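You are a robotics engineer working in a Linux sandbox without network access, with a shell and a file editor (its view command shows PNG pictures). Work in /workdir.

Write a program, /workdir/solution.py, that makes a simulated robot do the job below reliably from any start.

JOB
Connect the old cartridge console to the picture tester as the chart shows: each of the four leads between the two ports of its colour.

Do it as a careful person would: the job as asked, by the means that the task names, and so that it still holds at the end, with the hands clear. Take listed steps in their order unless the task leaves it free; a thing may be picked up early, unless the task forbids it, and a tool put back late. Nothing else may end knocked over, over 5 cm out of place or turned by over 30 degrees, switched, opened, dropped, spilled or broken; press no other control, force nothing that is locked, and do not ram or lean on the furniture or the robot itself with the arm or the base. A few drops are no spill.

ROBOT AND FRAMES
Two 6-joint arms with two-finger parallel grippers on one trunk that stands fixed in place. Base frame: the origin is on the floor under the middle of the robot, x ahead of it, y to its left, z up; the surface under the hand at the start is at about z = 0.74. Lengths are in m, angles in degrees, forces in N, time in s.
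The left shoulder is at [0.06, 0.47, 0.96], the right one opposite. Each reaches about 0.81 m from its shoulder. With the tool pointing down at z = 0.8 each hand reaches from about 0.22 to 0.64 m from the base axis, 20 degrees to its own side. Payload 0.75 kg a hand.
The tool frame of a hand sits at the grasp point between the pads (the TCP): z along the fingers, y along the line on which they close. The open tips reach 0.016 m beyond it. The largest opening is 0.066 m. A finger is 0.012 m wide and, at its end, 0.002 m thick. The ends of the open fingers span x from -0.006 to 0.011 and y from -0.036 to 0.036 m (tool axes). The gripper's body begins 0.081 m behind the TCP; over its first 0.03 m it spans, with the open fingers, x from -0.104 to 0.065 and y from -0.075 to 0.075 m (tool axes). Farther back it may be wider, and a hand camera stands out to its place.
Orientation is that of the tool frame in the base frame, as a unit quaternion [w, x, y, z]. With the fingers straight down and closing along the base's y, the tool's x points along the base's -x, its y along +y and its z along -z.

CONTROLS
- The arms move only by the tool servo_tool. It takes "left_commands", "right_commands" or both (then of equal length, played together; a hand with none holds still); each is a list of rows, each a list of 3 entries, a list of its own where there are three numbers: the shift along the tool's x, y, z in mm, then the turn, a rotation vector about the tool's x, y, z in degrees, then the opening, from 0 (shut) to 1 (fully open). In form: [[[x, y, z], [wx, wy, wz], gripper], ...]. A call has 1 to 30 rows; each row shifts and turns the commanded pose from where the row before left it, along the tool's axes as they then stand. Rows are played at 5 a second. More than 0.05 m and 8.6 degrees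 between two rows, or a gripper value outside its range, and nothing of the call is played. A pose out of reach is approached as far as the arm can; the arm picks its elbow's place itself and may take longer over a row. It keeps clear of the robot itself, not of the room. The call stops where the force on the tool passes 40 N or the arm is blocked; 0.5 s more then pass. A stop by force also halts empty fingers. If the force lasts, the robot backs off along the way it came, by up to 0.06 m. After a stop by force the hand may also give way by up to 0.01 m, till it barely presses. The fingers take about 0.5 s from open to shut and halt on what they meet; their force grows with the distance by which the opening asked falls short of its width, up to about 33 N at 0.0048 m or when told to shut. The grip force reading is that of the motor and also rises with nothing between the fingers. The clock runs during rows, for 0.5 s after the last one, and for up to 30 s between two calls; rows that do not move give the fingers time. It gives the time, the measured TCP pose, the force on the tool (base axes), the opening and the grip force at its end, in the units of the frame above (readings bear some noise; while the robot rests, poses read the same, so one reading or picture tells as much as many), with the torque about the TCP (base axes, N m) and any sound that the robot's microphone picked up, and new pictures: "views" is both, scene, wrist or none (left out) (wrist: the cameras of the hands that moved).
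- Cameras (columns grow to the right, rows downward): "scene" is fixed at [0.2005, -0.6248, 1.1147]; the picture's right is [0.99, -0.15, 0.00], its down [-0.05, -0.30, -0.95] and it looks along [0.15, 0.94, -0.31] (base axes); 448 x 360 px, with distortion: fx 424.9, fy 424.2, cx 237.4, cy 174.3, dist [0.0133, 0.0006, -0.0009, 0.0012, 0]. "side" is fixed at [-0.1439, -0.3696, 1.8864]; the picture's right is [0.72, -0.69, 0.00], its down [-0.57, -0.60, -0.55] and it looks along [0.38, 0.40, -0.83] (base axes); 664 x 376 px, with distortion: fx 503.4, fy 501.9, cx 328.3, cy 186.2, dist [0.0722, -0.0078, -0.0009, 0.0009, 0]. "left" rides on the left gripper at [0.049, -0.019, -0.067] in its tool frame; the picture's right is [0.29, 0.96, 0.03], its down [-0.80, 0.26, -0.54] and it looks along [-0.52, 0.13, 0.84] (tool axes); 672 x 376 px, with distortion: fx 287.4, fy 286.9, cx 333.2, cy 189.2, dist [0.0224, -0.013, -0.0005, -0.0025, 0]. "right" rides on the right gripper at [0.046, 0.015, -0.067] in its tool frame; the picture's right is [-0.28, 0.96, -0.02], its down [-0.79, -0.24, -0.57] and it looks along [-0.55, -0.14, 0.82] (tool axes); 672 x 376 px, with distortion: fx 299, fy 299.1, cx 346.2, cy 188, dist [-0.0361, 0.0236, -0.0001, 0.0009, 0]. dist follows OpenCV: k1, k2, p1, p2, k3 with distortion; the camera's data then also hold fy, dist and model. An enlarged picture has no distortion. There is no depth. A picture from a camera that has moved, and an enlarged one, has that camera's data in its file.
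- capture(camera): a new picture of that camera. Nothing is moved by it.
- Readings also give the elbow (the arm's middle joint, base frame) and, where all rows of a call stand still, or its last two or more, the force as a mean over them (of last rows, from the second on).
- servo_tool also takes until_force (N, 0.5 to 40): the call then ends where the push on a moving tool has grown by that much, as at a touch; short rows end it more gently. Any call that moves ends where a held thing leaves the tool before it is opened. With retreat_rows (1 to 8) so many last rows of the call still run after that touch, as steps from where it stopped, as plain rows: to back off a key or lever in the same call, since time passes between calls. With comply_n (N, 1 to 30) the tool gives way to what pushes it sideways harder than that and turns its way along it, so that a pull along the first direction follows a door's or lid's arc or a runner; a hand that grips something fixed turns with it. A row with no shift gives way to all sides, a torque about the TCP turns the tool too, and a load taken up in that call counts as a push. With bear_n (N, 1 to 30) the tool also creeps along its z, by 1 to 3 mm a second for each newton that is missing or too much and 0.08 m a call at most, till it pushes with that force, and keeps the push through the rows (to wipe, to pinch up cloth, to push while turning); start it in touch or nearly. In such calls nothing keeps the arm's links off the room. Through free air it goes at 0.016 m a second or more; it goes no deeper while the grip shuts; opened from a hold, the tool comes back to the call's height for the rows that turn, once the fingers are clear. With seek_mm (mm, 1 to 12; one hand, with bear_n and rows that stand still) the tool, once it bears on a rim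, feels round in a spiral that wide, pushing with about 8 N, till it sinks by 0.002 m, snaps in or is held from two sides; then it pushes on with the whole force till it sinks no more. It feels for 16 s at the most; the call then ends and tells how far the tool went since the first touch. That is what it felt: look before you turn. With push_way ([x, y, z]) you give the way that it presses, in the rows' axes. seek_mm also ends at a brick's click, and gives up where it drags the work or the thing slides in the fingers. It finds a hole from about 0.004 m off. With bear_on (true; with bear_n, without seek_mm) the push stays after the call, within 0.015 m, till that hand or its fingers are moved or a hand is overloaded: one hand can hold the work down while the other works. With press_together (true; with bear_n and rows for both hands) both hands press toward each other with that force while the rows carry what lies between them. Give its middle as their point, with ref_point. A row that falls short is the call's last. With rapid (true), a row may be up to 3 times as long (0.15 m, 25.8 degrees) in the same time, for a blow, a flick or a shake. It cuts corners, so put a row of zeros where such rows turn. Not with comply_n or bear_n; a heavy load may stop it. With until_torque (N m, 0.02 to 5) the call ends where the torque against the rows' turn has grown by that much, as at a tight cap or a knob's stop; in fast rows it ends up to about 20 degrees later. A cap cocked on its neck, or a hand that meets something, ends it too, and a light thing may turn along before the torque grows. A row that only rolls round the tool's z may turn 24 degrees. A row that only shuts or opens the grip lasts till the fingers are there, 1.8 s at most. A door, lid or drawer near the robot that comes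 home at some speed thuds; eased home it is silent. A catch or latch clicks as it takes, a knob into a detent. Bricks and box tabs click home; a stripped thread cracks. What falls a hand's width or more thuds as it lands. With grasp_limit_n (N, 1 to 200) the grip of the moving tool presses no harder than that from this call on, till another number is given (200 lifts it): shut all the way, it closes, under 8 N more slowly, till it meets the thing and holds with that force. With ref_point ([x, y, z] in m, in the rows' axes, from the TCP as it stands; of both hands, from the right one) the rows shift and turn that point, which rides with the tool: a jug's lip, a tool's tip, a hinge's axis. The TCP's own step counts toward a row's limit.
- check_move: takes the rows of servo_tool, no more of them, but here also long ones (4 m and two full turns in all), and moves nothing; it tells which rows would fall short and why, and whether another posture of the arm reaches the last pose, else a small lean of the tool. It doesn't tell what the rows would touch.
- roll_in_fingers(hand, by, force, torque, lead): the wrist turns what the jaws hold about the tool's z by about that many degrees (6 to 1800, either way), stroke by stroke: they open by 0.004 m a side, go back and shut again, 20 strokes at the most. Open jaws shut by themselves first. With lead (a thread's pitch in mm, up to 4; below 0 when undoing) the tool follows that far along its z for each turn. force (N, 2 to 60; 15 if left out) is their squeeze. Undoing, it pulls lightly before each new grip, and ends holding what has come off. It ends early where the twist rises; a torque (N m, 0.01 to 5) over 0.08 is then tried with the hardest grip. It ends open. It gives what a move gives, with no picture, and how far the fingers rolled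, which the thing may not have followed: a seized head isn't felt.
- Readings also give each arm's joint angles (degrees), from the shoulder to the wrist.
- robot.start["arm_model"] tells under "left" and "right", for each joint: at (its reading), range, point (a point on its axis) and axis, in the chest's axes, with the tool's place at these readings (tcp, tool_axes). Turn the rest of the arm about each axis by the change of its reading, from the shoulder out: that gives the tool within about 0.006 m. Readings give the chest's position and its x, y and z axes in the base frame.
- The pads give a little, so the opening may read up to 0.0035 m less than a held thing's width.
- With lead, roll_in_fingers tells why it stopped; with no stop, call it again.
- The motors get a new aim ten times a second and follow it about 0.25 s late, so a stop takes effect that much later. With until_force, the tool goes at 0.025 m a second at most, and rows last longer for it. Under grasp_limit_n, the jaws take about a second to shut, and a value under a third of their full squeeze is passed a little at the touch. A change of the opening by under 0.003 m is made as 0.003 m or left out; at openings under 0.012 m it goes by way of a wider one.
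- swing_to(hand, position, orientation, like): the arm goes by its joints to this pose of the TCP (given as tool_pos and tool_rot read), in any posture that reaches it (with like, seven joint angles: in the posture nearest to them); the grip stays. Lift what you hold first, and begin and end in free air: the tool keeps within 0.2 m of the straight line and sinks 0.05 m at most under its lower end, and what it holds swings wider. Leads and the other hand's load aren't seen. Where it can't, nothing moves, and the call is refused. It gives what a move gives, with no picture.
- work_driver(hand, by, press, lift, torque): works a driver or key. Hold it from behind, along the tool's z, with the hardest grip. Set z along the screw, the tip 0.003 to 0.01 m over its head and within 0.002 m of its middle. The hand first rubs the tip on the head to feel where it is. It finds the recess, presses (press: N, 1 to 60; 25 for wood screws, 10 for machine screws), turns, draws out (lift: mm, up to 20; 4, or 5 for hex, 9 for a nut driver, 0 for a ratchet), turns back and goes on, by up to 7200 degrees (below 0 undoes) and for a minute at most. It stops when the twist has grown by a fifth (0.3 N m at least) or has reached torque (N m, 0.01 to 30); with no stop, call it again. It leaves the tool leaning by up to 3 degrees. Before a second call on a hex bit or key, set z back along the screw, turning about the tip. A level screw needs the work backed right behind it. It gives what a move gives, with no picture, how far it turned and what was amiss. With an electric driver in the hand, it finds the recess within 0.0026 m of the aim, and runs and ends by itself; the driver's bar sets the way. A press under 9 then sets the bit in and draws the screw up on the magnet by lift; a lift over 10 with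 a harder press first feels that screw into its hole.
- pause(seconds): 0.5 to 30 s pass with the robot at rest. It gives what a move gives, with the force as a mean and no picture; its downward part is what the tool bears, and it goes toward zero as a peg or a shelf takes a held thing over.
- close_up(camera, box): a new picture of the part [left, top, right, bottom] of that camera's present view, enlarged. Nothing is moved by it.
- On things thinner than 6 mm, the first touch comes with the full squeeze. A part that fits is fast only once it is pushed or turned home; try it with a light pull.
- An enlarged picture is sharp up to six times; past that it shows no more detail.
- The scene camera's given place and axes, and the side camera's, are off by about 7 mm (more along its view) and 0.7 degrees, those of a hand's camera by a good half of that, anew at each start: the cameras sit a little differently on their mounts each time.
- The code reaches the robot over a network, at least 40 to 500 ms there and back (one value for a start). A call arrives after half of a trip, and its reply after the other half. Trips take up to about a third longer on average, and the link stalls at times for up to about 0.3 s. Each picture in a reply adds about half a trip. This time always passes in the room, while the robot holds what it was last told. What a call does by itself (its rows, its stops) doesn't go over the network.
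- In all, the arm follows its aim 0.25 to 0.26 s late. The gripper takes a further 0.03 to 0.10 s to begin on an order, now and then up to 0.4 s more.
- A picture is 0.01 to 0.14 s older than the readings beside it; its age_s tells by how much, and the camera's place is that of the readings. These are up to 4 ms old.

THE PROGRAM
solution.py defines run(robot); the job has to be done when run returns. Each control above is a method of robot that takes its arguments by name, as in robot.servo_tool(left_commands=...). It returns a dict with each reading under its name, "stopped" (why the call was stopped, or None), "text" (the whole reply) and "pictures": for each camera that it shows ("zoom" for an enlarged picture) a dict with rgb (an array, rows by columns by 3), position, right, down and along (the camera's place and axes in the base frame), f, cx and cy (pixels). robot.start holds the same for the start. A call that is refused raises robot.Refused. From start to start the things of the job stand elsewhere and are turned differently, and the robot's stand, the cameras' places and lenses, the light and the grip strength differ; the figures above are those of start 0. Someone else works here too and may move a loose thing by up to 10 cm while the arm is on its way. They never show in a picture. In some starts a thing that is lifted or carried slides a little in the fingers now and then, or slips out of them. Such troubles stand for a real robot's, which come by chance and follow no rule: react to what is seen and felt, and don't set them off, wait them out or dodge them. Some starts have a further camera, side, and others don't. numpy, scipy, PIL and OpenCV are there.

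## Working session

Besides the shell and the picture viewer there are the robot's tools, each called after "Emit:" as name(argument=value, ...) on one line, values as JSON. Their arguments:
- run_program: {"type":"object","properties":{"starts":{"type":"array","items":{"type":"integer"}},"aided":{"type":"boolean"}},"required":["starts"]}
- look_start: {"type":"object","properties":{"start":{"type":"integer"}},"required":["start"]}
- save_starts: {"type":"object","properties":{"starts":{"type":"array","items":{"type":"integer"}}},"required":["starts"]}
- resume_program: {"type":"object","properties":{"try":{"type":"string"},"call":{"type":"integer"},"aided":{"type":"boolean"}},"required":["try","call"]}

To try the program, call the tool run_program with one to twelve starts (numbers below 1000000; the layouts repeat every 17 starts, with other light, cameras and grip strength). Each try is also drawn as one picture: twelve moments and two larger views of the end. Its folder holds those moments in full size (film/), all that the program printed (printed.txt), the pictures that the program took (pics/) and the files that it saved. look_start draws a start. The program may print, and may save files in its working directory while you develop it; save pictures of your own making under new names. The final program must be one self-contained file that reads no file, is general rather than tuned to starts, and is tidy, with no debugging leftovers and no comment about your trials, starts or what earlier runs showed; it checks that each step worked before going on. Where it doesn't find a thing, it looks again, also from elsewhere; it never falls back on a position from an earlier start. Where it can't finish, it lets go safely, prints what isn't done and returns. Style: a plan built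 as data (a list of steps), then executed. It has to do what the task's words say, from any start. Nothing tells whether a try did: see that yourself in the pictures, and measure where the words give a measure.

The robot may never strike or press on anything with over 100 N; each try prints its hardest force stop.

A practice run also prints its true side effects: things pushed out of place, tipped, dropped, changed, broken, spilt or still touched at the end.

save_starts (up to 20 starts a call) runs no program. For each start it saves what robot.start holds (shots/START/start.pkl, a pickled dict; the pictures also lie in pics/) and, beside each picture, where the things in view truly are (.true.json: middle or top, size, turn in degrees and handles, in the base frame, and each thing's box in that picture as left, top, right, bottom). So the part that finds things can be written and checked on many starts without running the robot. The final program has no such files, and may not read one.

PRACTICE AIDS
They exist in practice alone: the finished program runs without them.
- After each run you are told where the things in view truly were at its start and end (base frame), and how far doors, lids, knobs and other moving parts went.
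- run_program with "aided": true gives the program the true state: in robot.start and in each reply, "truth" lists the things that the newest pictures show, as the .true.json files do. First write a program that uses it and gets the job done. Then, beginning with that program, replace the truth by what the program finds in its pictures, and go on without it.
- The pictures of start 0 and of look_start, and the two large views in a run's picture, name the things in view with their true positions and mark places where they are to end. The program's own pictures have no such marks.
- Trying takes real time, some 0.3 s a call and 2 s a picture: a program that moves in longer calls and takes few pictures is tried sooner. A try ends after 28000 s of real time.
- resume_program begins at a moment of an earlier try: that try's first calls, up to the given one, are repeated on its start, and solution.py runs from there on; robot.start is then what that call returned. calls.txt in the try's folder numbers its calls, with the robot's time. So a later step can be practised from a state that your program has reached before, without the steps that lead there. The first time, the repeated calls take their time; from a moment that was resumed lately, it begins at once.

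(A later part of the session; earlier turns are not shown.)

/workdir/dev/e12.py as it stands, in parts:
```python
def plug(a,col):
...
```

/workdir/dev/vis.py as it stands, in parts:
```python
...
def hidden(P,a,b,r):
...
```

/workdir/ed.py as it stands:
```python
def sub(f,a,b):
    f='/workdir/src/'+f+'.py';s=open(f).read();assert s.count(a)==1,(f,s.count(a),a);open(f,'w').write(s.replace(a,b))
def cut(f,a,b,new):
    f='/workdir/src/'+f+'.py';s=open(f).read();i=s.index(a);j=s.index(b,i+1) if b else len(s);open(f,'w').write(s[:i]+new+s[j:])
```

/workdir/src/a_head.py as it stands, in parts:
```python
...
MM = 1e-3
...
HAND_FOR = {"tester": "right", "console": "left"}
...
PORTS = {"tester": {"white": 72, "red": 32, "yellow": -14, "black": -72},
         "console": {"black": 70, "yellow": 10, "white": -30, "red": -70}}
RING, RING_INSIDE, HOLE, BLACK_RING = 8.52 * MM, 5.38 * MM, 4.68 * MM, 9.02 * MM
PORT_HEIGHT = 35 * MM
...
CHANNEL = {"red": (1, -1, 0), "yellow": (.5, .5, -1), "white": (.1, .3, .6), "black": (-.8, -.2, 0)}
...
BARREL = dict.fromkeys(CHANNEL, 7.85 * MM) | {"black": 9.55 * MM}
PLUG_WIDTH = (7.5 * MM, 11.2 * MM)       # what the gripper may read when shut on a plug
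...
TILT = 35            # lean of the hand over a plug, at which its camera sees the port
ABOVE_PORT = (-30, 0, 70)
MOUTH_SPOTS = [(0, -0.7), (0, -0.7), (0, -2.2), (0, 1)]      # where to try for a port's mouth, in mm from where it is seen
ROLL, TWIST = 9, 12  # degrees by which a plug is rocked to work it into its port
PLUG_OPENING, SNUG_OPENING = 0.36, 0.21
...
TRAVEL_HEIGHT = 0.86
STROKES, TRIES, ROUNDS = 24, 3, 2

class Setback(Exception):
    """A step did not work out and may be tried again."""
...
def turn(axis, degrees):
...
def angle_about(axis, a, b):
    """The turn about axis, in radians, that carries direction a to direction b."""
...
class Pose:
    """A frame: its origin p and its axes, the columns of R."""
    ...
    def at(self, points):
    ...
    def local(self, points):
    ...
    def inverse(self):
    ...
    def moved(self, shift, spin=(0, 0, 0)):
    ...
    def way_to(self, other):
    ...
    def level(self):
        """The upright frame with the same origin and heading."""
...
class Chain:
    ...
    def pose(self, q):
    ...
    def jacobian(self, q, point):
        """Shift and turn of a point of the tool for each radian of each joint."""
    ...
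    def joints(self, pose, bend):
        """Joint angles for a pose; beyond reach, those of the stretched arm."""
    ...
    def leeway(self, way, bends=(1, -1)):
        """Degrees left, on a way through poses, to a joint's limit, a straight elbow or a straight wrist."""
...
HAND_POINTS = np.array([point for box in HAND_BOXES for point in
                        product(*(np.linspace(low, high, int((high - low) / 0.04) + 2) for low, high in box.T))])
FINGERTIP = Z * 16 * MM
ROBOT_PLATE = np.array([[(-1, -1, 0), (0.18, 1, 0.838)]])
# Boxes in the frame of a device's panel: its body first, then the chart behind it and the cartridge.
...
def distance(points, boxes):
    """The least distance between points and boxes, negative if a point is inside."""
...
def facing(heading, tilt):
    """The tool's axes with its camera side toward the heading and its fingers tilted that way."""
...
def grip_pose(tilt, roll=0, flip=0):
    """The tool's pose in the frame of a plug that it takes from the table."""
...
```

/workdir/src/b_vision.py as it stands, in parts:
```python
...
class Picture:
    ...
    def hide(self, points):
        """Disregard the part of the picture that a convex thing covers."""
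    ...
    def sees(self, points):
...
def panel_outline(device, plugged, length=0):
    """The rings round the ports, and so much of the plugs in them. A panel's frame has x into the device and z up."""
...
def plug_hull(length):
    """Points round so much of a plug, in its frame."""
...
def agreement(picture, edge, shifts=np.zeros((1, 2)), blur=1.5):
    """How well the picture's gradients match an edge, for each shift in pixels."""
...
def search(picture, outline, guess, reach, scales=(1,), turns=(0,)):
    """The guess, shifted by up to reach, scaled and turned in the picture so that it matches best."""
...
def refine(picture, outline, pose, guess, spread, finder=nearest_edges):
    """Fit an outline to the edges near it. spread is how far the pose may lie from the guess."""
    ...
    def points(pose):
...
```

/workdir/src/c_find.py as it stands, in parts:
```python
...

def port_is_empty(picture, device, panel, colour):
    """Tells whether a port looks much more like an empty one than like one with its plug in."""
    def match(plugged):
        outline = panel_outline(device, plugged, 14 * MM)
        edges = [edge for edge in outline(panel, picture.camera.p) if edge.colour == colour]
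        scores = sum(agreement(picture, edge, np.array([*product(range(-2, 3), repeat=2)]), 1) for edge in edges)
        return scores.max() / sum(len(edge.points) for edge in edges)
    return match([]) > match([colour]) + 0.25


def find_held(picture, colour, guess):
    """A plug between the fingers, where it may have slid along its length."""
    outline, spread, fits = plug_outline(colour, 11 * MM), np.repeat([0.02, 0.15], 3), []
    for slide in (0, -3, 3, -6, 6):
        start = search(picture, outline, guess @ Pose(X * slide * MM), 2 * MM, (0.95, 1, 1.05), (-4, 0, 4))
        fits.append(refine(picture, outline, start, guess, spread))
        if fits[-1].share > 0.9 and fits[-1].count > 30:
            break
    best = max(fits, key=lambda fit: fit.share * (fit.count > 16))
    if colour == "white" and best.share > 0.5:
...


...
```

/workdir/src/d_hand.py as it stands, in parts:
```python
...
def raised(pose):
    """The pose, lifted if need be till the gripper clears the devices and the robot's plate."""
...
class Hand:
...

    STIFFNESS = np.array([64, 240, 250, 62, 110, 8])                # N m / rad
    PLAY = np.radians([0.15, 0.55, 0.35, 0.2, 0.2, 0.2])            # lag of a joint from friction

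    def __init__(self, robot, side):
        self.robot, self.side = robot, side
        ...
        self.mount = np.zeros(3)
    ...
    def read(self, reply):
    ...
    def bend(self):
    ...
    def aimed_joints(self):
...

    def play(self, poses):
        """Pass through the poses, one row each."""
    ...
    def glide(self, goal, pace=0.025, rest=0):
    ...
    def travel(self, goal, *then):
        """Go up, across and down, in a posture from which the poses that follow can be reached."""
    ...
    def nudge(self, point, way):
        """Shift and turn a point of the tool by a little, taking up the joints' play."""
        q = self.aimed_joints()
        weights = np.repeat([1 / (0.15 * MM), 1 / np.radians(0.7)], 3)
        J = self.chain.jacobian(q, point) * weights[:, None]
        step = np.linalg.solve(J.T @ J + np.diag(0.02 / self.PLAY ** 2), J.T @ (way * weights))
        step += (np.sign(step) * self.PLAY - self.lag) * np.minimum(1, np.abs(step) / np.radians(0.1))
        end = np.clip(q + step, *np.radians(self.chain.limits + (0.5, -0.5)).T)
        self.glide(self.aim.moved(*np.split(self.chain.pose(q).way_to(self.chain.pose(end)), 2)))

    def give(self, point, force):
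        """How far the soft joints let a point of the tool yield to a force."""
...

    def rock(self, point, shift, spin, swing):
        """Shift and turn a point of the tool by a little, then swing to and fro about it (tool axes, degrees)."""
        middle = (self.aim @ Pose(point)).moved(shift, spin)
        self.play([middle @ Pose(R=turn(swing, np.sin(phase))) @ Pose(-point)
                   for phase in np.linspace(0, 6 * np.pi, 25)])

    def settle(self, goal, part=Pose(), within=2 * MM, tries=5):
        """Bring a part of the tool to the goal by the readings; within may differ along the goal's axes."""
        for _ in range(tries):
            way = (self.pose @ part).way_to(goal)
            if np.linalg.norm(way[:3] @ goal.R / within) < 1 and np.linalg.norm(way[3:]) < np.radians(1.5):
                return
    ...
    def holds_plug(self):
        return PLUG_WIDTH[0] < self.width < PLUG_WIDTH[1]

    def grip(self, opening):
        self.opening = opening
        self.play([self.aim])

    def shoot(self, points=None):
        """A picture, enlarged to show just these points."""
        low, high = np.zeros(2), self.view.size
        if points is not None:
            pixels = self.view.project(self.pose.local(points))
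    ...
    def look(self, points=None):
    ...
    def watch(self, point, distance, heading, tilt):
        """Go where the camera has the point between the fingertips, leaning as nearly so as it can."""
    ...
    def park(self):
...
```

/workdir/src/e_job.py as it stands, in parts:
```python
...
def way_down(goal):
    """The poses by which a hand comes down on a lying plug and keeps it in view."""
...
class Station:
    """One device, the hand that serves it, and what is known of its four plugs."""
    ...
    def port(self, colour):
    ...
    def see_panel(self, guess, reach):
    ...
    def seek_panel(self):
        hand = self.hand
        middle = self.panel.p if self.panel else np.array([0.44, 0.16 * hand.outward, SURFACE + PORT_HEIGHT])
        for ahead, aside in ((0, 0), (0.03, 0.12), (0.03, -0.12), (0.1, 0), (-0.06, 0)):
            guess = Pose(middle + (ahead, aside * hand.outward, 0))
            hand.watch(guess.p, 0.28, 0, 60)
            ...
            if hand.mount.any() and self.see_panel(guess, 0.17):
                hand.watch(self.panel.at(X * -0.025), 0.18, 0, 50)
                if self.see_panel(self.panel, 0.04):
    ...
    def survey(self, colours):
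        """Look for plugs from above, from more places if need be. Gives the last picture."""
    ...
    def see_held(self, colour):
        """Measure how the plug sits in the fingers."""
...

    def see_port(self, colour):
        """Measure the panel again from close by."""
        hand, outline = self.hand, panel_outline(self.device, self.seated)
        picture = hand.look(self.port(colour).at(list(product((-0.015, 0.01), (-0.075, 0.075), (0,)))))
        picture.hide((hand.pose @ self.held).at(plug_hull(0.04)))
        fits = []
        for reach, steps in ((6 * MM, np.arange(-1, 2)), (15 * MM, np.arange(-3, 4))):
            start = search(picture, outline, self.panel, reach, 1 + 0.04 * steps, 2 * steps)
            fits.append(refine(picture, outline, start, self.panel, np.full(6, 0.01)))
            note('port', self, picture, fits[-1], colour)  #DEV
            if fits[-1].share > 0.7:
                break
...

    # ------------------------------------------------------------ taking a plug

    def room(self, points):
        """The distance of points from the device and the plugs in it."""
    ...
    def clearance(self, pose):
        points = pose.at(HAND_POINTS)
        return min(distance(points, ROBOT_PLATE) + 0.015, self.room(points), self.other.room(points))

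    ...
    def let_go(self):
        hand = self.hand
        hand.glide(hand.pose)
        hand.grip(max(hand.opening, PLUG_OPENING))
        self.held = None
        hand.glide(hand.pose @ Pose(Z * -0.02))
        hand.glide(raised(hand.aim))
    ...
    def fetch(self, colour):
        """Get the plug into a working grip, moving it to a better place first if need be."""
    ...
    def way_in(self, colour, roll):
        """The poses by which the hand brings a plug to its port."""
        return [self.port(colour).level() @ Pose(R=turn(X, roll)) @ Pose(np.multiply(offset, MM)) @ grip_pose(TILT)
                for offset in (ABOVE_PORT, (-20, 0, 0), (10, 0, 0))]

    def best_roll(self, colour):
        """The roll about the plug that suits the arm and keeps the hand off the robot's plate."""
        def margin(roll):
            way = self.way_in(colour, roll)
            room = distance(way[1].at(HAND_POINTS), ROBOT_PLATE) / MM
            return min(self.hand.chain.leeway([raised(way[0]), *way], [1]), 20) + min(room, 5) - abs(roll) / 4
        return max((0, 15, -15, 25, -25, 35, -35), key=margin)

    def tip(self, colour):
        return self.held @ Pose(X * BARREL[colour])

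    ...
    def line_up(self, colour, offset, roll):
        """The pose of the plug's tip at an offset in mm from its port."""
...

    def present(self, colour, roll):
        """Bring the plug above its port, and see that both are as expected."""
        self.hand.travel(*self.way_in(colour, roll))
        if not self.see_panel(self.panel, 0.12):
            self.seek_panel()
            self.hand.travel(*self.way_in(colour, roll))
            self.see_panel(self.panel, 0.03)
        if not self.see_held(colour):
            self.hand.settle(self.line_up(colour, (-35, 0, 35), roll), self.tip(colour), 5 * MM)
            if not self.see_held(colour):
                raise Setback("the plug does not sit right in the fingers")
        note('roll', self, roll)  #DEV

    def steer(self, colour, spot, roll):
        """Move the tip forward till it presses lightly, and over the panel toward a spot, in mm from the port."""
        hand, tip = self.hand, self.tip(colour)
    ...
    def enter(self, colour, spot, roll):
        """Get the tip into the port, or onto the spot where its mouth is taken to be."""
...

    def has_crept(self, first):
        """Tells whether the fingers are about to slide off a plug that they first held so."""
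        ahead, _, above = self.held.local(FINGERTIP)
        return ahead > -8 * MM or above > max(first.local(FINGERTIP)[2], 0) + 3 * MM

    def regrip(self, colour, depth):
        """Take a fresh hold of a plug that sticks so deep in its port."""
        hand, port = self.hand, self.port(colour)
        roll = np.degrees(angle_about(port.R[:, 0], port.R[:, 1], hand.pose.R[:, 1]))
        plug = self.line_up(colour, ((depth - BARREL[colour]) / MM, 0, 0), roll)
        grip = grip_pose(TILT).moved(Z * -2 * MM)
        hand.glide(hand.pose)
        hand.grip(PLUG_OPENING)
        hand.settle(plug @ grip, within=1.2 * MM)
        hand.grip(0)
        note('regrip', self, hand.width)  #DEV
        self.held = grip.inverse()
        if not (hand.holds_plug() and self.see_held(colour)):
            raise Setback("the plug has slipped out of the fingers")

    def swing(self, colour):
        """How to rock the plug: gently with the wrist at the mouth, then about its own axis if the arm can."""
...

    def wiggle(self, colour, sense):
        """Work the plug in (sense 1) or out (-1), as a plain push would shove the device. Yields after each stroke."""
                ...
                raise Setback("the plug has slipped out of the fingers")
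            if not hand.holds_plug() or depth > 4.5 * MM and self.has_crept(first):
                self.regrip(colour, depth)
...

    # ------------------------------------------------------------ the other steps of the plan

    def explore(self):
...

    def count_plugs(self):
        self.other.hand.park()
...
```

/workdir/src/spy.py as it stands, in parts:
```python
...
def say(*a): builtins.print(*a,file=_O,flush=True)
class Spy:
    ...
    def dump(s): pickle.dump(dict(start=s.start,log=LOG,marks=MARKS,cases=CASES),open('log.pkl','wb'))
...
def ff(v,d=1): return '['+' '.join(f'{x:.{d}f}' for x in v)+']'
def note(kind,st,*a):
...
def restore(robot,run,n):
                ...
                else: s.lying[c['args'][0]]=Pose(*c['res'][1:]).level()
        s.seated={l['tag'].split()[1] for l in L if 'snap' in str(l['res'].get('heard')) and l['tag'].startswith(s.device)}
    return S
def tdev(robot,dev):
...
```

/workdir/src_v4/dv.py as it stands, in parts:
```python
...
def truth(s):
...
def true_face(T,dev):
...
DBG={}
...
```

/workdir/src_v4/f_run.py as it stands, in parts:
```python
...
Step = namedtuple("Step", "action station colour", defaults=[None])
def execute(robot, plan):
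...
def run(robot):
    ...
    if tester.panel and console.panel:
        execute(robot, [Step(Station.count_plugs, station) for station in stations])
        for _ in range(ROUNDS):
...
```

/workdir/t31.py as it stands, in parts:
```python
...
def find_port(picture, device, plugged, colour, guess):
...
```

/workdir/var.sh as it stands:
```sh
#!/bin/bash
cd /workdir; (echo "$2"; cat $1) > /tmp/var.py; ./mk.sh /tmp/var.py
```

```bash
cd /workdir && cp -r src src_v5 && cat > /tmp/e.py <<'EOF'
from ed import *
# ---- head
sub('a_head','4.68 * MM','4.5 * MM')
sub('a_head','''ABOVE_PORT = (-30, 0, 70)
MOUTH_SPOTS = [(0, -0.7), (0, -0.7), (0, -2.2), (0, 1)]      # where to try for a port's mouth, in mm from where it is seen
''','''# Places of a plug's tip in mm from its port: on the way there, with the port in view, and to try for its mouth.
FAR, MIDWAY, NEAR = (-30, 0, 70), (-20, 0, 35), (-11, 0, 14)
MOUTH_SPOTS = [(0, -0.7), (0, -0.7), (0, -1.7), (0, 0.3), (0, -0.7)]
''')
sub('a_head','STROKES, TRIES, ROUNDS = 24, 3, 2','PUSH = 9             # N, about what a device bears before it slides\nSTROKES, TRIES, ROUNDS = 20, 3, 2')
sub('a_head','''ROBOT_PLATE = np.array([[(-1, -1, 0), (0.18, 1, 0.838)]])''','''PLATE_EDGE = 0.18
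ROBOT_PLATE = np.array([[(-1, -1, 0), (PLATE_EDGE, 1, 0.838)]])''')
# ---- find
cut('c_find','def port_is_empty','def find_held','''def find_port(picture, device, plugged, colour, panel):
    """A panel from close by, where the port of this colour may be the only one in view."""
    def outline(port, eye):
        return panel_outline(device, plugged)(port @ middle, eye)

    middle = Pose(Y * -PORTS[device][colour] * MM)
    guess, fits = panel @ middle.inverse(), []
    for ahead, reach, steps in ((0, 3, 1), (0, 6, 2), (3, 6, 2), (-3, 6, 2), (0, 15, 3)):
        start = search(picture, outline, guess @ Pose(X * ahead * MM), reach * MM, 1.03 ** np.arange(-steps, steps + 1))
        start = search(picture, outline, start, 2 * MM, (0.98, 1, 1.02), (-1.5, 0, 1.5))
        fits.append(refine(picture, outline, start, guess, np.full(6, 0.01)))
        if fits[-1].share > 0.7 and fits[-1].count > 30 or fits[-1].count > 100:
            break
    best = max(fits, key=lambda fit: fit.count * fit.share)
    refine(picture, outline, best.pose, best.pose, np.full(6, 1e-6)); DBG.update(best=best._replace(pose=best.pose @ middle))  #DEV
    return best.pose @ middle if best.share > 0.5 and best.count > 25 else None


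def looks_plugged(picture, device, panel, colour):
    """Tells whether a port has a plug in it; None if it is hidden."""
    def match(plugged):
        outline = panel_outline(device, plugged, 14 * MM)
        edges = [edge for edge in outline(panel, picture.camera.p) if edge.colour == colour]
        scores = sum(agreement(picture, edge, np.array([*product(range(-2, 3), repeat=2)]), 1) for edge in edges)
        return scores.max() / sum(len(edge.points) for edge in edges)

    if not picture.sees(panel.at(np.outer(PORTS[device][colour] * MM + np.array([-RING, RING]), Y))).all():
        return None
    return bool(match([colour]) > match([]) - 0.2)


''')
# ---- hand
sub('d_hand','''    PLAY = np.radians([0.15, 0.55, 0.35, 0.2, 0.2, 0.2])            # lag of a joint from friction
''','''    PLAY = np.radians([0.15, 0.55, 0.35, 0.2, 0.2, 0.2])            # lag of a joint from friction
    SAG = np.radians([0, 1, 0.4, 0, 0, 0])                          # and from the arm's weight
''')
sub('d_hand','''    def play(self, poses):''','''    def turned(self, pose, step):
        """The pose after the joints have turned by a little."""
        q = self.chain.joints(pose, self.bend())
        end = np.clip(q + step, *np.radians(self.chain.limits + (0.5, -0.5)).T)
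        return pose.moved(*np.split(self.chain.pose(q).way_to(self.chain.pose(end)), 2))

    def relaxed(self):
        """The aim with which the hand stays where it is and presses on nothing."""
        return self.turned(self.pose, -self.SAG)

    def play(self, poses):''')
sub('d_hand','''            if any(float(gap) > 0.01 for gap in re.findall(r"short by ([\\d.]+) m", reply["text"])):
''','''            gap = max(map(float, re.findall(r"short by ([\\d.]+) m", reply["text"])), default=0)
            if gap > 0.003:
                self.aim = self.relaxed()
            if gap > 0.012:
''')
cut('d_hand','''        end = np.clip(q + step, *np.radians(self.chain.limits + (0.5, -0.5)).T)
        self.glide''','    def give','''        self.glide(self.turned(self.aim, step))

''')
sub('d_hand','''        q = self.aimed_joints()
        weights = np.repeat([1 / (0.15 * MM), 1 / np.radians(0.7)], 3)
        J = self.chain.jacobian(q, point) * weights[:, None]''','''        weights = np.repeat([1 / (0.15 * MM), 1 / np.radians(0.7)], 3)
        J = self.chain.jacobian(self.aimed_joints(), point) * weights[:, None]''')
cut('d_hand','    def rock(','    def settle','''    def rock(self, point, shift, spin, swing):
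        """Shift and turn a point of the tool by a little, then swing to and fro about it (tool axes, degrees)."""
        # A swing of the whole arm keeps the point still only if each joint leads by its play.
        lead = float(swing[:2].any())
        middle = (self.turned(self.aim, -self.lag * lead) @ Pose(point)).moved(shift, spin)
        poses = [middle @ Pose(R=turn(swing, np.sin(phase))) @ Pose(-point) for phase in np.linspace(0, 6 * np.pi, 25)]
        steps = np.diff(np.unwrap([self.chain.joints(pose, self.bend()) for pose in poses], axis=0), axis=0)
        leads = lead * self.PLAY * np.tanh(steps / np.radians(0.05))
        self.play([poses[0], *map(self.turned, poses[1:], leads), poses[-1]])

''')
sub('d_hand','''        return PLUG_WIDTH[0] < self.width < PLUG_WIDTH[1]
''','''        return self.opening == 0 and PLUG_WIDTH[0] < self.width < PLUG_WIDTH[1]
''')
sub('d_hand','''        self.opening = opening
        self.play([self.aim])
''','''        self.opening = opening
        try:
            self.play([self.aim])
        except Setback:
            # Fingers that catch on the table stop the call, and the hand then gives way.
            self.play([self.aim])
''')
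# ---- job
import re
f='/workdir/src/e_job.py';s=open(f).read().replace('.seated','.plugged');open(f,'w').write(s)
sub('e_job','''        self.plugged = set()
''','''        self.plugged = set()     # the colours whose plugs stick in their ports
        self.seated = set()      # those of them that are home
''')
cut('e_job','    def see_port(self, colour):','    # ------------------------------------------------------------ taking','''    def see_port(self, colour):
        """Measure the panel again from close by."""
        hand = self.hand
        picture = hand.look(self.port(colour).at(list(product((-0.015, 0.01), (-0.075, 0.075), (0,)))))
        picture.hide((hand.pose @ self.held).at(plug_hull(0.04)))
        panel = find_port(picture, self.device, self.plugged, colour, self.panel)
        note('port', self, picture, DBG['best'], colour)  #DEV
        self.panel = panel or self.panel
        return panel

''')
sub('e_job','''        return min(distance(points, ROBOT_PLATE) + 0.015, self.room(points), self.other.room(points))''',
'''        body = points[HAND_POINTS[:, 2] < -0.04]
        return min(distance(body, ROBOT_PLATE) + 0.004, self.room(points), self.other.room(points))''')
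sub('e_job','''        hand = self.hand
        hand.travel(*way_down(self.lying[colour] @ grip))''','''        hand = self.hand
        if self.lying[colour].p[0] < PLATE_EDGE + 0.07:
            hand.grip(PLUG_OPENING)
        hand.travel(*way_down(self.lying[colour] @ grip))''')
sub('e_job','''        hand.glide(hand.pose)
        hand.grip(max(hand.opening, PLUG_OPENING))
        self.held = None
        hand.glide(hand.pose @ Pose(Z * -0.02))''','''        hand.glide(hand.relaxed())
        hand.grip(max(hand.opening, PLUG_OPENING))
        self.held = None
        hand.glide(hand.relaxed() @ Pose(Z * -0.02))''')
sub('e_job','for offset in (ABOVE_PORT, (-20, 0, 0), (10, 0, 0))]','for offset in (FAR, (-18, 0, 0), (10, 0, 0))]')
sub('e_job','''        return [self.port(colour).level() @ Pose(R=turn(X, roll)) @ Pose(np.multiply(offset, MM)) @ grip_pose(TILT)
                for offset in (FAR, (-18, 0, 0), (10, 0, 0))]''','''        port, grip = self.port(colour).level() @ Pose(R=turn(X, roll)), Pose(X * -BARREL[colour]) @ grip_pose(TILT)
        return [port @ Pose(np.multiply(place, MM)) @ grip for place in (FAR, NEAR, (18, 0, 0))]''')
cut('e_job','    def best_roll','    def tip(','''    def best_roll(self, colour):
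        """The roll about the plug that suits the arm and leaves it room to twist."""
        def margin(roll):
            way = self.way_in(colour, roll)
            twist = [self.way_in(colour, roll + more)[-1] for more in (-TWIST, 0, TWIST)]
            leeways = [self.hand.chain.leeway(poses, [1]) for poses in ([raised(way[0]), *way], twist)]
            return np.minimum(leeways, (20, 8)).sum() - abs(roll) / 4
        return max((0, 15, -15, 25, -25, 35, -35), key=margin)

''')
cut('e_job','    def present(','    def steer','''    def present(self, colour, roll):
        """Bring the hand above a port, and see that the device is as expected."""
        self.hand.travel(*self.way_in(colour, roll))
        if not self.see_panel(self.panel, 0.12):
            self.seek_panel()
            self.hand.travel(*self.way_in(colour, roll))
            self.see_panel(self.panel, 0.03)

    def approach(self, colour, place, roll):
        """Bring the tip to a place on its way to the port, and look at the port from there."""
        self.hand.settle(self.line_up(colour, turn(X, roll) @ place, roll), self.tip(colour), MM * np.array([2, 4, 4]))
        if not (self.see_port(colour) or self.see_panel(self.panel, 0.03)):
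            raise Setback("the port is not where it was")

''')
cut('e_job','    def has_crept','    def swing(','''    def has_crept(self, first):
        """Tells whether the fingers are about to slide off a plug that they first held so."""
        ahead, _, above = self.held.local(FINGERTIP)
        return ahead > -8 * MM or above > max(first.local(FINGERTIP)[2], 0) + 3 * MM

    def regrip(self, colour, depth, roll):
        """Take a fresh hold of a plug that sticks so deep in its port."""
        hand, grip = self.hand, grip_pose(TILT).moved(Z * -2 * MM)
        hand.glide(hand.relaxed())
        hand.grip(PLUG_OPENING)
        hand.settle(self.line_up(colour, (depth - BARREL[colour] / MM, 0, 0), roll) @ grip, within=1.2 * MM)
        hand.grip(0)
        note('regrip', self, hand.width)  #DEV
        self.held = grip.inverse()
        if not (hand.holds_plug() and self.see_held(colour)):
            raise Setback("the plug has slipped out of the fingers")
        self.see_port(colour)

''')
cut('e_job','    def wiggle(','    # ------------------------------------------------------------ the other','''    def stroke(self, colour, more, sense):
        """Push so many newtons harder and rock the plug."""
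        hand = self.hand
        axis, pads = self.panel.R[:, 0], hand.pose.R[:, 1]
        pivot = self.tip(colour).at(X * -self.offset(colour)[0] / 2)
        shift = hand.give(pivot, axis * more)
        shift /= max(1, np.linalg.norm(shift) / (8 * MM))
        # The plug pivots about the line of the pads, so a shift of the hand straightens it that way.
        askew = np.cross((hand.pose @ self.held).R[:, 0], axis)
        shift += np.cross(axis, pads) * np.clip(askew @ pads, -0.12, 0.12) * 13 * MM
        with suppress(Setback):
            hand.rock(pivot, shift, (askew - pads * (askew @ pads)) / 2, self.swing(colour) * sense)

    def push_home(self, colour, spot, roll):
        """Work the plug in, as a plain push would shove the device. Tells whether it is home."""
        hand, before, first = self.hand, self.port(colour), self.held
        wanted, pushes, depths = PUSH, [], [self.offset(colour)[0] / MM]
        for count in range(STROKES):
            pushes.append(-hand.force @ self.panel.R[:, 0])
            slid, before = before.local(self.port(colour).p)[0] > 1.2 * MM, self.port(colour)
            wanted = np.mean(pushes[-2:]) - 1 if slid else wanted + 0.4
            self.stroke(colour, np.clip((wanted - np.mean(pushes[-2:])) / 2, 0, 2 if count else 4), (-1) ** count)
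            note('push %d' % count, self, colour, tdev(SPY[0], self.device))  #DEV
            if "snap" in hand.sounds:
                return True
            self.see_held(colour)
            self.see_port(colour)
            if hand.holds_plug():
                depths.append(self.offset(colour)[0] / MM)
            if depths[-1] > 3.5 and (not hand.holds_plug() or self.has_crept(first)):
                self.regrip(colour, depths[-1], roll)
                first, pushes = self.held, []
            elif not hand.holds_plug():
                raise Setback("the plug has slipped out of the fingers")
            if min(depths[-4:]) > BARREL[colour] / MM - 0.7 and count > 3:
                return True
            depth, *across = self.offset(colour) / MM
            if depth < 2 and count > 5 or np.linalg.norm(across - spot) > np.clip(1 + depth, 1.7, 4):
                break
        return False

    def sticks(self, colour):
        depth, *across = self.offset(colour) / MM
        return depth > 3 and np.linalg.norm(across) < 4

    def back_off(self, colour):
        if np.linalg.norm(self.offset(colour)) < 0.02:
            self.hand.glide(self.hand.relaxed().moved(self.panel.R[:, 0] * -0.012), 4 * MM)

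    def plug_in(self, colour, roll):
        self.present(colour, roll)
        seen = self.see_held(colour)
        note('roll', self, roll)  #DEV
        self.approach(colour, MIDWAY, roll)
        for spot in np.array(MOUTH_SPOTS):
            self.approach(colour, NEAR, roll)
            if not (self.see_held(colour) or seen) or not self.hand.holds_plug():
                raise Setback("the plug does not sit right in the fingers")
            if self.enter(colour, spot, roll) and self.push_home(colour, spot, roll):
                return
            if self.sticks(colour):
                break
            self.back_off(colour)
        raise Setback("the plug does not snap in")

    def press_in(self, colour, roll):
        """Seat a plug that was left part of the way in."""
        self.hand.grip(PLUG_OPENING)
        self.present(colour, roll)
        self.carried, self.held = colour, grip_pose(TILT).inverse()
        self.approach(colour, MIDWAY, roll)
        self.approach(colour, NEAR, roll)
        self.regrip(colour, 5, roll)
        if not (self.sticks(colour) and self.push_home(colour, np.zeros(2), roll)):
            raise Setback("the plug does not snap in")

    def connect(self, colour):
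        if colour in self.seated:
            return
        self.other.hand.park()
        self.hand.sounds, roll = "", self.best_roll(colour)
        if colour in self.plugged:
            self.press_in(colour, roll)
        else:
            self.fetch(colour)
            self.plug_in(colour, roll)
        note('seated', self, colour, tdev(SPY[0], self.device))  #DEV
        self.plugged.add(colour)
        self.seated.add(colour)
        self.let_go()

''')
cut('e_job','    def count_plugs','','''    def make_room(self):
        """Slide the device back a little if a hand with a plug would not fit between it and the robot."""
        hand, finger = self.hand, Pose(R=facing(0, TILT)) @ Pose(MM * np.array([-6, 0, -16]))
        rear = min(self.way_in(colour, 0)[1].at(HAND_POINTS)[:, 0].min() for colour in CHANNEL)
        place = self.panel.at(X * min(PLATE_EDGE + 0.006 - rear, 0.025))
        for _ in range(2):
            short = min(self.panel.local(place)[0], 0.025)
            say('  short', short)  #DEV
            if short < 0.006:
                return
            self.other.hand.park()
            hand.travel(self.panel.level() @ Pose((-0.035, 0, 0.055)) @ finger)
            self.see_panel(self.panel, 0.03)
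            hand.grip(0)
            start, goal = (self.panel.level() @ Pose((ahead, 0, -0.008)) @ finger for ahead in (-0.012, short))
            hand.settle(start)
            hand.glide(hand.aim.moved(goal.p - start.p), 3 * MM)
            hand.settle(goal, within=3 * MM, tries=2)
            note('shoved', self, ff(hand.force), tdev(SPY[0], self.device))  #DEV
            hand.settle(start, within=5 * MM)
            self.let_go()
            self.seek_panel()

    def count_plugs(self):
        self.other.hand.park()
        self.survey(set(CHANNEL) - self.plugged)

    def inspect(self):
        """See which of the ports that were worked on have their plugs in."""
        self.explore()
        picture = self.hand.look()
        for colour in self.plugged | {self.carried} - {None}:
            verdict = looks_plugged(picture, self.device, self.panel, colour)
            if verdict is not None:
                self.plugged = self.plugged | {colour} if verdict else self.plugged - {colour}
        self.seated &= self.plugged
        say('  inspect', self.plugged)  #DEV

    def recover(self):
        """Put a held plug back unless it sticks in its port, get the hand clear and look at the device."""
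        steps = [(self.withdraw,), (self.inspect,)]
        if self.held and self.hand.holds_plug() and not self.sticks(self.carried):
            steps[:0] = [(self.back_off, self.carried), (self.put_down, self.lying[self.carried])]
        for action, *arguments in steps:
            with suppress(Setback, self.hand.robot.Refused):
                action(*arguments)
''')
sub('e_job','''                hand.watch(self.panel.at(X * -0.025), 0.18, 0, 50)''','''                heading = np.degrees(angle_about(Z, X, self.panel.R[:, 0]))
                hand.watch(self.panel.at(X * -0.025), 0.18, heading, 50)''')
sub('f_run','''        execute(robot, [Step(Station.count_plugs, station) for station in stations])''','''        execute(robot, [Step(action, station) for station in stations
                        for action in (Station.make_room, Station.count_plugs)])''')
sub('spy',"        s.seated={l['tag']","        s.plugged={l['tag']")
sub('spy',"and l['tag'].startswith(s.device)}\n","and l['tag'].startswith(s.device)};s.seated=set(s.plugged)\n")
EOF
PYTHONPATH=/workdir python3 /tmp/e.py && cat > dev/h4.py <<'EOF'
_ph=Station.stroke;FAULT=[None]
def stroke(s,colour,*a):
    if FAULT[0] and s.offset(colour)[0]>3.5*MM:
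        f=FAULT[0];FAULT[0]=None
        if f=='leave': raise Setback('practice: leave it')
        s.regrip(colour,s.offset(colour)[0]/MM,s.best_roll(colour))
    return _ph(s,colour,*a)
Station.stroke=stroke
def run(robot):
    robot=Spy(robot);t=time.process_time()
    try:
        S=tester,console=[Station(robot,d) for d in HAND_FOR];tester.other,console.other=console,tester
        execute(robot,[Step(Station.explore,s) for s in S])
        k=min(range(17),key=lambda k:sum(np.linalg.norm((true_face(truth(k),s.device).p-true_face(robot.start['truth']+sum([l['res'].get('truth') or [] for l in LOG],[]),s.device).p)[:2]) for s in S))
        execute(robot,[Step(Station.make_room,s) for s in S])
        for j in JOBS[k].split():
            FAULT[0]={'L':'leave','R':'regrip'}.get(j[2:])
            execute(robot,[Step(Station.connect,S[j[0]=='c'],[c for c in CHANNEL if c[0]==j[1]][0])])
    except Stop: pass
    except Exception: say('CRASH',traceback.format_exc())
    finally: say('END cpu %.0f'%(time.process_time()-t));robot.dump()
EOF
./var.sh dev/h4.py "JOBS={1:'tw cbL',2:'cy cbR',6:'cr tw',8:'tw tyL',9:'tb tr',11:'tw crR'}"
```

```text
(no output)
```

Emit:
run_program(starts=[18,19,23,25,26,28], aided=true)

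```text
start 18: the program ran to its end; ended at 364 s after 270 calls; force stops 0; side effects: av power console plug is still touched; picture: runs/055_start18/film.png
truly, at the start (base frame, m): red lead middle [0.337, 0.176, 0.748]; red plug middle [0.361, 0.457, 0.75], turned -6.0 degrees; red plug middle [0.308, -0.104, 0.75], turned -5.0 degrees; black lead middle [0.334, 0.035, 0.748]; black plug middle [0.38, 0.313, 0.75], turned -19.0 degrees; black plug middle [0.307, -0.247, 0.75], turned -5.0 degrees; yellow lead middle [0.406, 0.172, 0.747]; yellow plug middle [0.426, 0.455, 0.75], turned -4.0 degrees; yellow plug middle [0.387, -0.111, 0.75], turned -4.0 degrees; white lead middle [0.454, 0.149, 0.747]; white plug middle [0.485, 0.431, 0.75], turned -6.0 degrees; white plug middle [0.423, -0.133, 0.75], turned -6.0 degrees; old cartridge console middle [0.546, 0.247, 0.791], turned -87.0 degrees; picture tester middle [0.535, -0.07, 0.786], turned -89.0 degrees; wiring chart middle [0.728, 0.09, 0.888], turned -92.0 degrees
truly, at the end (base frame, m): red lead middle [0.344, 0.178, 0.748]; red plug middle [0.361, 0.457, 0.75], turned -6.0 degrees; red plug middle [0.309, -0.097, 0.75], turned -14.0 degrees; black lead middle [0.361, 0.086, 0.752]; black plug middle [0.472, 0.313, 0.78], turned -92.0 degrees; black plug middle [0.314, -0.192, 0.75], turned -6.0 degrees; yellow lead middle [0.406, 0.172, 0.747]; yellow plug middle [0.426, 0.455, 0.75], turned -4.0 degrees; yellow plug middle [0.387, -0.111, 0.75], turned -4.0 degrees; white lead middle [0.415, 0.119, 0.754]; white plug middle [0.468, 0.376, 0.75], turned -11.0 degrees; white plug middle [0.464, 0.0, 0.779], turned -115.0 degrees; old cartridge console middle [0.546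, 0.247, 0.791], turned -87.0 degrees; wiring chart middle [0.728, 0.09, 0.888], turned -92.0 degrees; carton leaflet middle [0.595, 0.127, 0.536], turned -2.0 degrees; picture tester middle [0.535, -0.07, 0.786], turned -89.0 degrees
truly, parts that move: light switch rocker turns from -7 (shut) to 7 (open) degrees: 7 at the start, 7 to 7 on the way, 7 at the end

start 19: the program ran to its end; ended at 363 s after 274 calls; force stops 0; side effects: av power console plug is still touched; picture: runs/055_start19/film.png
truly, at the start (base frame, m): red lead middle [0.332, -0.021, 0.741]; red plug middle [0.387, 0.256, 0.744], turned -11.0 degrees; red plug middle [0.277, -0.299, 0.744], turned -11.0 degrees; black lead middle [0.357, -0.147, 0.742]; black plug middle [0.358, 0.135, 0.745], turned -7.0 degrees; black plug middle [0.352, -0.428, 0.744], turned -1.0 degrees; yellow lead middle [0.354, -0.147, 0.741]; yellow plug middle [0.41, 0.13, 0.744], turned -11.0 degrees; yellow plug middle [0.3, -0.425, 0.744], turned -11.0 degrees; white lead middle [0.388, -0.083, 0.743]; white plug middle [0.438, 0.196, 0.744], turned -12.0 degrees; white plug middle [0.324, -0.357, 0.744], turned 170.0 degrees; picture tester middle [0.498, -0.245, 0.78], turned -111.0 degrees; old cartridge console middle [0.523, 0.002, 0.784], turned -108.0 degrees
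truly, at the end (base frame, m): red lead middle [0.332, -0.021, 0.742]; red plug middle [0.387, 0.257, 0.744], turned -11.0 degrees; red plug middle [0.277, -0.299, 0.744], turned -11.0 degrees; black lead middle [0.377, -0.119, 0.748]; black plug middle [0.479, 0.091, 0.773], turned -106.0 degrees; black plug middle [0.354, -0.4, 0.744], turned -2.0 degrees; yellow lead middle [0.352, -0.14, 0.745]; yellow plug middle [0.463, 0.035, 0.775], turned -115.0 degrees; yellow plug middle [0.302, -0.412, 0.744], turned -12.0 degrees; white lead middle [0.388, -0.083, 0.743]; white plug middle [0.438, 0.196, 0.744], turned -12.0 degrees; white plug middle [0.324, -0.357, 0.744], turned 170.0 degrees; old cartridge console middle [0.524, 0.003, 0.784], turned -109.0 degrees; wiring chart middle [0.713, -0.116, 0.868], turned -95.0 degrees; picture tester middle [0.498, -0.245, 0.78], turned -111.0 degrees

start 23: the program ran to its end; ended at 321 s after 241 calls; force stops 0; side effects: av left tester plug is still touched; picture: runs/055_start23/film.png
truly, at the start (base frame, m): red lead middle [0.294, 0.101, 0.749]; red plug middle [0.267, 0.383, 0.752], turned 5.0 degrees; red plug middle [0.32, -0.181, 0.752], turned 5.0 degrees; black lead middle [0.333, 0.031, 0.749]; black plug middle [0.316, 0.315, 0.752], turned 4.0 degrees; black plug middle [0.351, -0.252, 0.752], turned 3.0 degrees; yellow lead middle [0.381, 0.124, 0.749]; yellow plug middle [0.356, 0.406, 0.752], turned 5.0 degrees; yellow plug middle [0.406, -0.158, 0.752], turned 5.0 degrees; white lead middle [0.415, 0.121, 0.749]; white plug middle [0.389, 0.403, 0.752], turned 5.0 degrees; white plug middle [0.44, -0.161, 0.752], turned 5.0 degrees; old cartridge console middle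 [0.492, 0.295, 0.791], turned -85.0 degrees; picture tester middle [0.536, -0.012, 0.787], turned -84.0 degrees; wiring chart middle [0.72, 0.134, 0.883], turned -86.0 degrees
truly, at the end (base frame, m): red lead middle [0.308, 0.092, 0.754]; red plug middle [0.428, 0.223, 0.781], turned -86.0 degrees; red plug middle [0.319, -0.169, 0.752], turned 5.0 degrees; black lead middle [0.333, 0.031, 0.749]; black plug middle [0.316, 0.315, 0.752], turned 4.0 degrees; black plug middle [0.351, -0.252, 0.752], turned 3.0 degrees; yellow lead middle [0.38, 0.124, 0.749]; yellow plug middle [0.356, 0.406, 0.752], turned 5.0 degrees; yellow plug middle [0.407, -0.158, 0.752], turned 7.0 degrees; white lead middle [0.386, 0.095, 0.759]; white plug middle [0.38, 0.335, 0.752], turned 2.0 degrees; white plug middle [0.459, 0.05, 0.78], turned 119.0 degrees; picture tester middle [0.536, -0.012, 0.787], turned -84.0 degrees; old cartridge console middle [0.493, 0.295, 0.791], turned -85.0 degrees; wiring chart middle [0.72, 0.134, 0.883], turned -86.0 degrees; carton leaflet middle [0.591, 0.116, 0.532], turned 5.0 degrees

start 25: the program ran to its end; ended at 440 s after 327 calls; force stops 0; side effects: av video tester plug is still touched; av video lead is still touched; picture: runs/055_start25/film.png
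truly, at the start (base frame, m): red lead middle [0.294, 0.077, 0.737]; red plug middle [0.31, 0.359, 0.74], turned -3.0 degrees; red plug middle [0.277, -0.206, 0.74], turned -3.0 degrees; black lead middle [0.321, 0.141, 0.737]; black plug middle [0.321, 0.425, 0.74], turned 0.0 degrees; black plug middle [0.321, -0.142, 0.74], turned 0.0 degrees; yellow lead middle [0.396, 0.175, 0.737]; yellow plug middle [0.431, 0.456, 0.74], turned -7.0 degrees; yellow plug middle [0.36, -0.105, 0.74], turned -7.0 degrees; white lead middle [0.404, 0.079, 0.738]; white plug middle [0.398, 0.361, 0.74], turned 1.0 degrees; white plug middle [0.408, -0.204, 0.74], turned 1.0 degrees; old cartridge console middle [0.518, 0.225, 0.778], turned -101.0 degrees; picture tester middle [0.514, -0.037, 0.774], turned -99.0 degrees
truly, at the end (base frame, m): red lead middle [0.294, 0.077, 0.737]; red plug middle [0.31, 0.359, 0.74], turned -3.0 degrees; red plug middle [0.277, -0.206, 0.74], turned -3.0 degrees; black lead middle [0.321, 0.141, 0.737]; black plug middle [0.321, 0.425, 0.74], turned 0.0 degrees; black plug middle [0.321, -0.142, 0.74], turned 0.0 degrees; yellow lead middle [0.393, 0.112, 0.75]; yellow plug middle [0.414, 0.376, 0.74], turned -6.0 degrees; yellow plug middle [0.445, -0.041, 0.769], turned -91.0 degrees; white lead middle [0.381, 0.104, 0.747]; white plug middle [0.389, 0.349, 0.74], turned 4.0 degrees; white plug middle [0.457, 0.04, 0.768], turned -100.0 degrees; picture tester middle [0.514, -0.037, 0.774], turned -99.0 degrees; old cartridge console middle [0.518, 0.225, 0.778], turned -101.0 degrees; wiring chart middle [0.712, 0.101, 0.866], turned -91.0 degrees; video board leaflet middle [0.581, -0.127, 0.521], turned -1.0 degrees

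start 26: the program ran to its end; ended at 368 s after 285 calls; force stops 0; side effects: av right tester plug is still touched; picture: runs/055_start26/film.png
truly, at the start (base frame, m): red lead middle [0.222, -0.048, 0.733]; red plug middle [0.254, 0.234, 0.736], turned -6.0 degrees; red plug middle [0.19, -0.33, 0.736], turned -7.0 degrees; black lead middle [0.275, -0.036, 0.733]; black plug middle [0.302, 0.247, 0.736], turned -5.0 degrees; black plug middle [0.248, -0.319, 0.736], turned -6.0 degrees; yellow lead middle [0.307, -0.032, 0.733]; yellow plug middle [0.334, 0.25, 0.736], turned -5.0 degrees; yellow plug middle [0.282, -0.315, 0.736], turned -5.0 degrees; white lead middle [0.368, -0.094, 0.733]; white plug middle [0.386, 0.189, 0.736], turned -4.0 degrees; white plug middle [0.351, -0.377, 0.736], turned -4.0 degrees; old cartridge console middle [0.467, 0.111, 0.777], turned -95.0 degrees; picture tester middle [0.434, -0.165, 0.773], turned -95.0 degrees; wiring chart middle [0.643, -0.063, 0.867], turned -95.0 degrees
truly, at the end (base frame, m): red lead middle [0.283, -0.065, 0.741]; red plug middle [0.26, 0.168, 0.736], turned -178.0 degrees; red plug middle [0.392, -0.127, 0.767], turned 82.0 degrees; black lead middle [0.281, -0.045, 0.737]; black plug middle [0.3, 0.229, 0.736], turned -5.0 degrees; black plug middle [0.379, -0.229, 0.766], turned 83.0 degrees; yellow lead middle [0.307, -0.032, 0.733]; yellow plug middle [0.334, 0.25, 0.736], turned -5.0 degrees; yellow plug middle [0.282, -0.315, 0.736], turned -5.0 degrees; white lead middle [0.368, -0.094, 0.733]; white plug middle [0.386, 0.189, 0.736], turned -4.0 degrees; white plug middle [0.351, -0.377, 0.736], turned -4.0 degrees; picture tester middle [0.46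, -0.167, 0.773], turned -97.0 degrees; old cartridge console middle [0.467, 0.111, 0.777], turned -95.0 degrees; wiring chart middle [0.643, -0.063, 0.867], turned -95.0 degrees

start 28: the program ran to its end; ended at 406 s after 264 calls; force stops 0; side effects: av right console plug is still touched; picture: runs/055_start28/film.png
truly, at the start (base frame, m): red lead middle [0.311, 0.029, 0.742]; red plug middle [0.307, 0.312, 0.745], turned 1.0 degrees; red plug middle [0.316, -0.255, 0.745], turned 0.0 degrees; black lead middle [0.339, 0.117, 0.743]; black plug middle [0.367, 0.4, 0.745], turned -5.0 degrees; black plug middle [0.278, -0.155, 0.746], turned -38.0 degrees; yellow lead middle [0.397, 0.026, 0.744]; yellow plug middle [0.39, 0.3, 0.745], turned 20.0 degrees; yellow plug middle [0.368, -0.254, 0.745], turned 176.0 degrees; white lead middle [0.426, 0.146, 0.742]; white plug middle [0.466, 0.426, 0.745], turned -8.0 degrees; white plug middle [0.367, -0.13, 0.745], turned -18.0 degrees; picture tester middle [0.507, -0.096, 0.781], turned -67.0 degrees; old cartridge console middle [0.518, 0.175, 0.786], turned -95.0 degrees; wiring chart middle [0.713, 0.091, 0.881], turned -96.0 degrees
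truly, at the end (base frame, m): red lead middle [0.319, 0.015, 0.748]; red plug middle [0.442, 0.114, 0.775], turned -98.0 degrees; red plug middle [0.315, -0.243, 0.745], turned 3.0 degrees; black lead middle [0.339, 0.118, 0.743]; black plug middle [0.367, 0.4, 0.745], turned -5.0 degrees; black plug middle [0.277, -0.155, 0.746], turned -38.0 degrees; yellow lead middle [0.405, 0.026, 0.744]; yellow plug middle [0.39, 0.3, 0.745], turned 20.0 degrees; yellow plug middle [0.368, -0.254, 0.745], turned 175.0 degrees; white lead middle [0.385, 0.115, 0.746]; white plug middle [0.459, 0.381, 0.745], turned -13.0 degrees; white plug middle [0.415, -0.057, 0.774], turned 114.0 degrees; old cartridge console middle [0.518, 0.174, 0.786], turned -94.0 degrees; picture tester middle [0.506, -0.096, 0.781], turned -67.0 degrees; wiring chart middle [0.713, 0.091, 0.881], turned -96.0 degrees; video board leaflet middle [0.561, -0.155, 0.518], turned -5.0 degrees
```

```bash
cd /workdir; python3 rep.py 055; python3 t32.py 055; grep -E 'short|shoved' runs/055*/out.txt
```

```text
##### 055_start18
 twhi aside #136 !! row 2 steps farther than a row can; nothing moved st15 p2 | twhi nopanel nopanel nopanel #169 !! the port is not where it was | twhi nopanel nopanel nopanel #202 !! the port is not where it was | cbla #269 !! practice: leave it p1 | snaps 0 t=304 END cpu 137 
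##### 055_start19
 cyel w0.008 #51 None stopped in row 2 (left hand): the held thing left the tool; the  #51 !! stopped in row 2 (left hand): the held thing left the tool; the commanded pose is now the measured | cyel w0.008 #99 None stopped in row 2 (left hand): the held thing left the tool; the  #99 !! stopped in row 2 (left hand): the held thing left the tool; the commanded pose is now the measured | cyel #189 !! row 2 steps farther than a row can; nothing moved p6 | cbla #272 !! row 2 steps farther than a row can; nothing moved p1 | snaps 0 t=278 END cpu 88 
##### 055_start23
 cred #71 !! row 2 steps farther than a row can; nothing moved p1 | cred nopanel #97 !! the port is not where it was | cred nopanel #122 !! the port is not where it was | twhi aside #239 !! row 2 steps farther than a row can; nothing moved st16 p2 | snaps 0 t=206 END cpu 115 
##### 055_start25
 twhi aside #132 !! row 2 steps farther than a row can; nothing moved p3 | twhi nopanel #159 !! the port is not where it was | twhi nopanel #186 !! the port is not where it was | tyel aside #326 !! practice: leave it st16 p3 | snaps 0 t=293 END cpu 112 
##### 055_start26
 tbla #101 !! row 2 steps farther than a row can; nothing moved p1 | tbla #138 !! row 2 steps farther than a row can; nothing moved | tbla #176 !! row 2 steps farther than a row can; nothing moved | tred aside #281 !! row 2 steps farther than a row can; nothing moved p1 | snaps 0 t=264 END cpu 108 
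##### 055_start28
 twhi aside T41 #132 !! row 2 steps farther than a row can; nothing moved p1 | twhi #162 !! row 2 steps farther than a row can; nothing moved | twhi #196 !! row 2 steps farther than a row can; nothing moved | cred #260 !! row 2 steps farther than a row can; nothing moved p1 | snaps 0 t=331 END cpu 98 
runs/055_start18/out.txt:  short -0.08823470452593878
runs/055_start18/out.txt:  short -0.07466737796586759
runs/055_start19/out.txt:  short -0.01379560680970519
runs/055_start19/out.txt:  short -0.05161230186280468
runs/055_start23/out.txt:  short -0.08587556583487882
runs/055_start23/out.txt:  short -0.039119008264607846
runs/055_start25/out.txt:  short -0.05508446597827765
runs/055_start25/out.txt:  short -0.08386304925177568
runs/055_start26/out.txt:  short 0.02441989478558647
runs/055_start26/out.txt:  #35 shoved [-25.2 0.6 2.0] ([0.452, -0.167, 0.773], -97.0, 0)
runs/055_start26/out.txt:  short -0.0014825338402397515
runs/055_start26/out.txt:  short -0.0003425287457602621
runs/055_start28/out.txt:  short -0.03403782788575827
runs/055_start28/out.txt:  short -0.06930547797319132Traceback (most recent call last):
  File "/workdir/t32.py", line 23, in <module>
    L=list(attempts(g))
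  File "/workdir/t32.py", line 11, in attempts
    h=num(re.search(r'held \[(.*?)\]',l).group(1));t=np.radians(float(re.search(r'tilt (\S+)',l).group(1)))
          ^^^^^^^^^^^^^^^^^^^^^^^^^^^^^^^^^^^^
AttributeError: 'NoneType' object has no attribute 'group'
```

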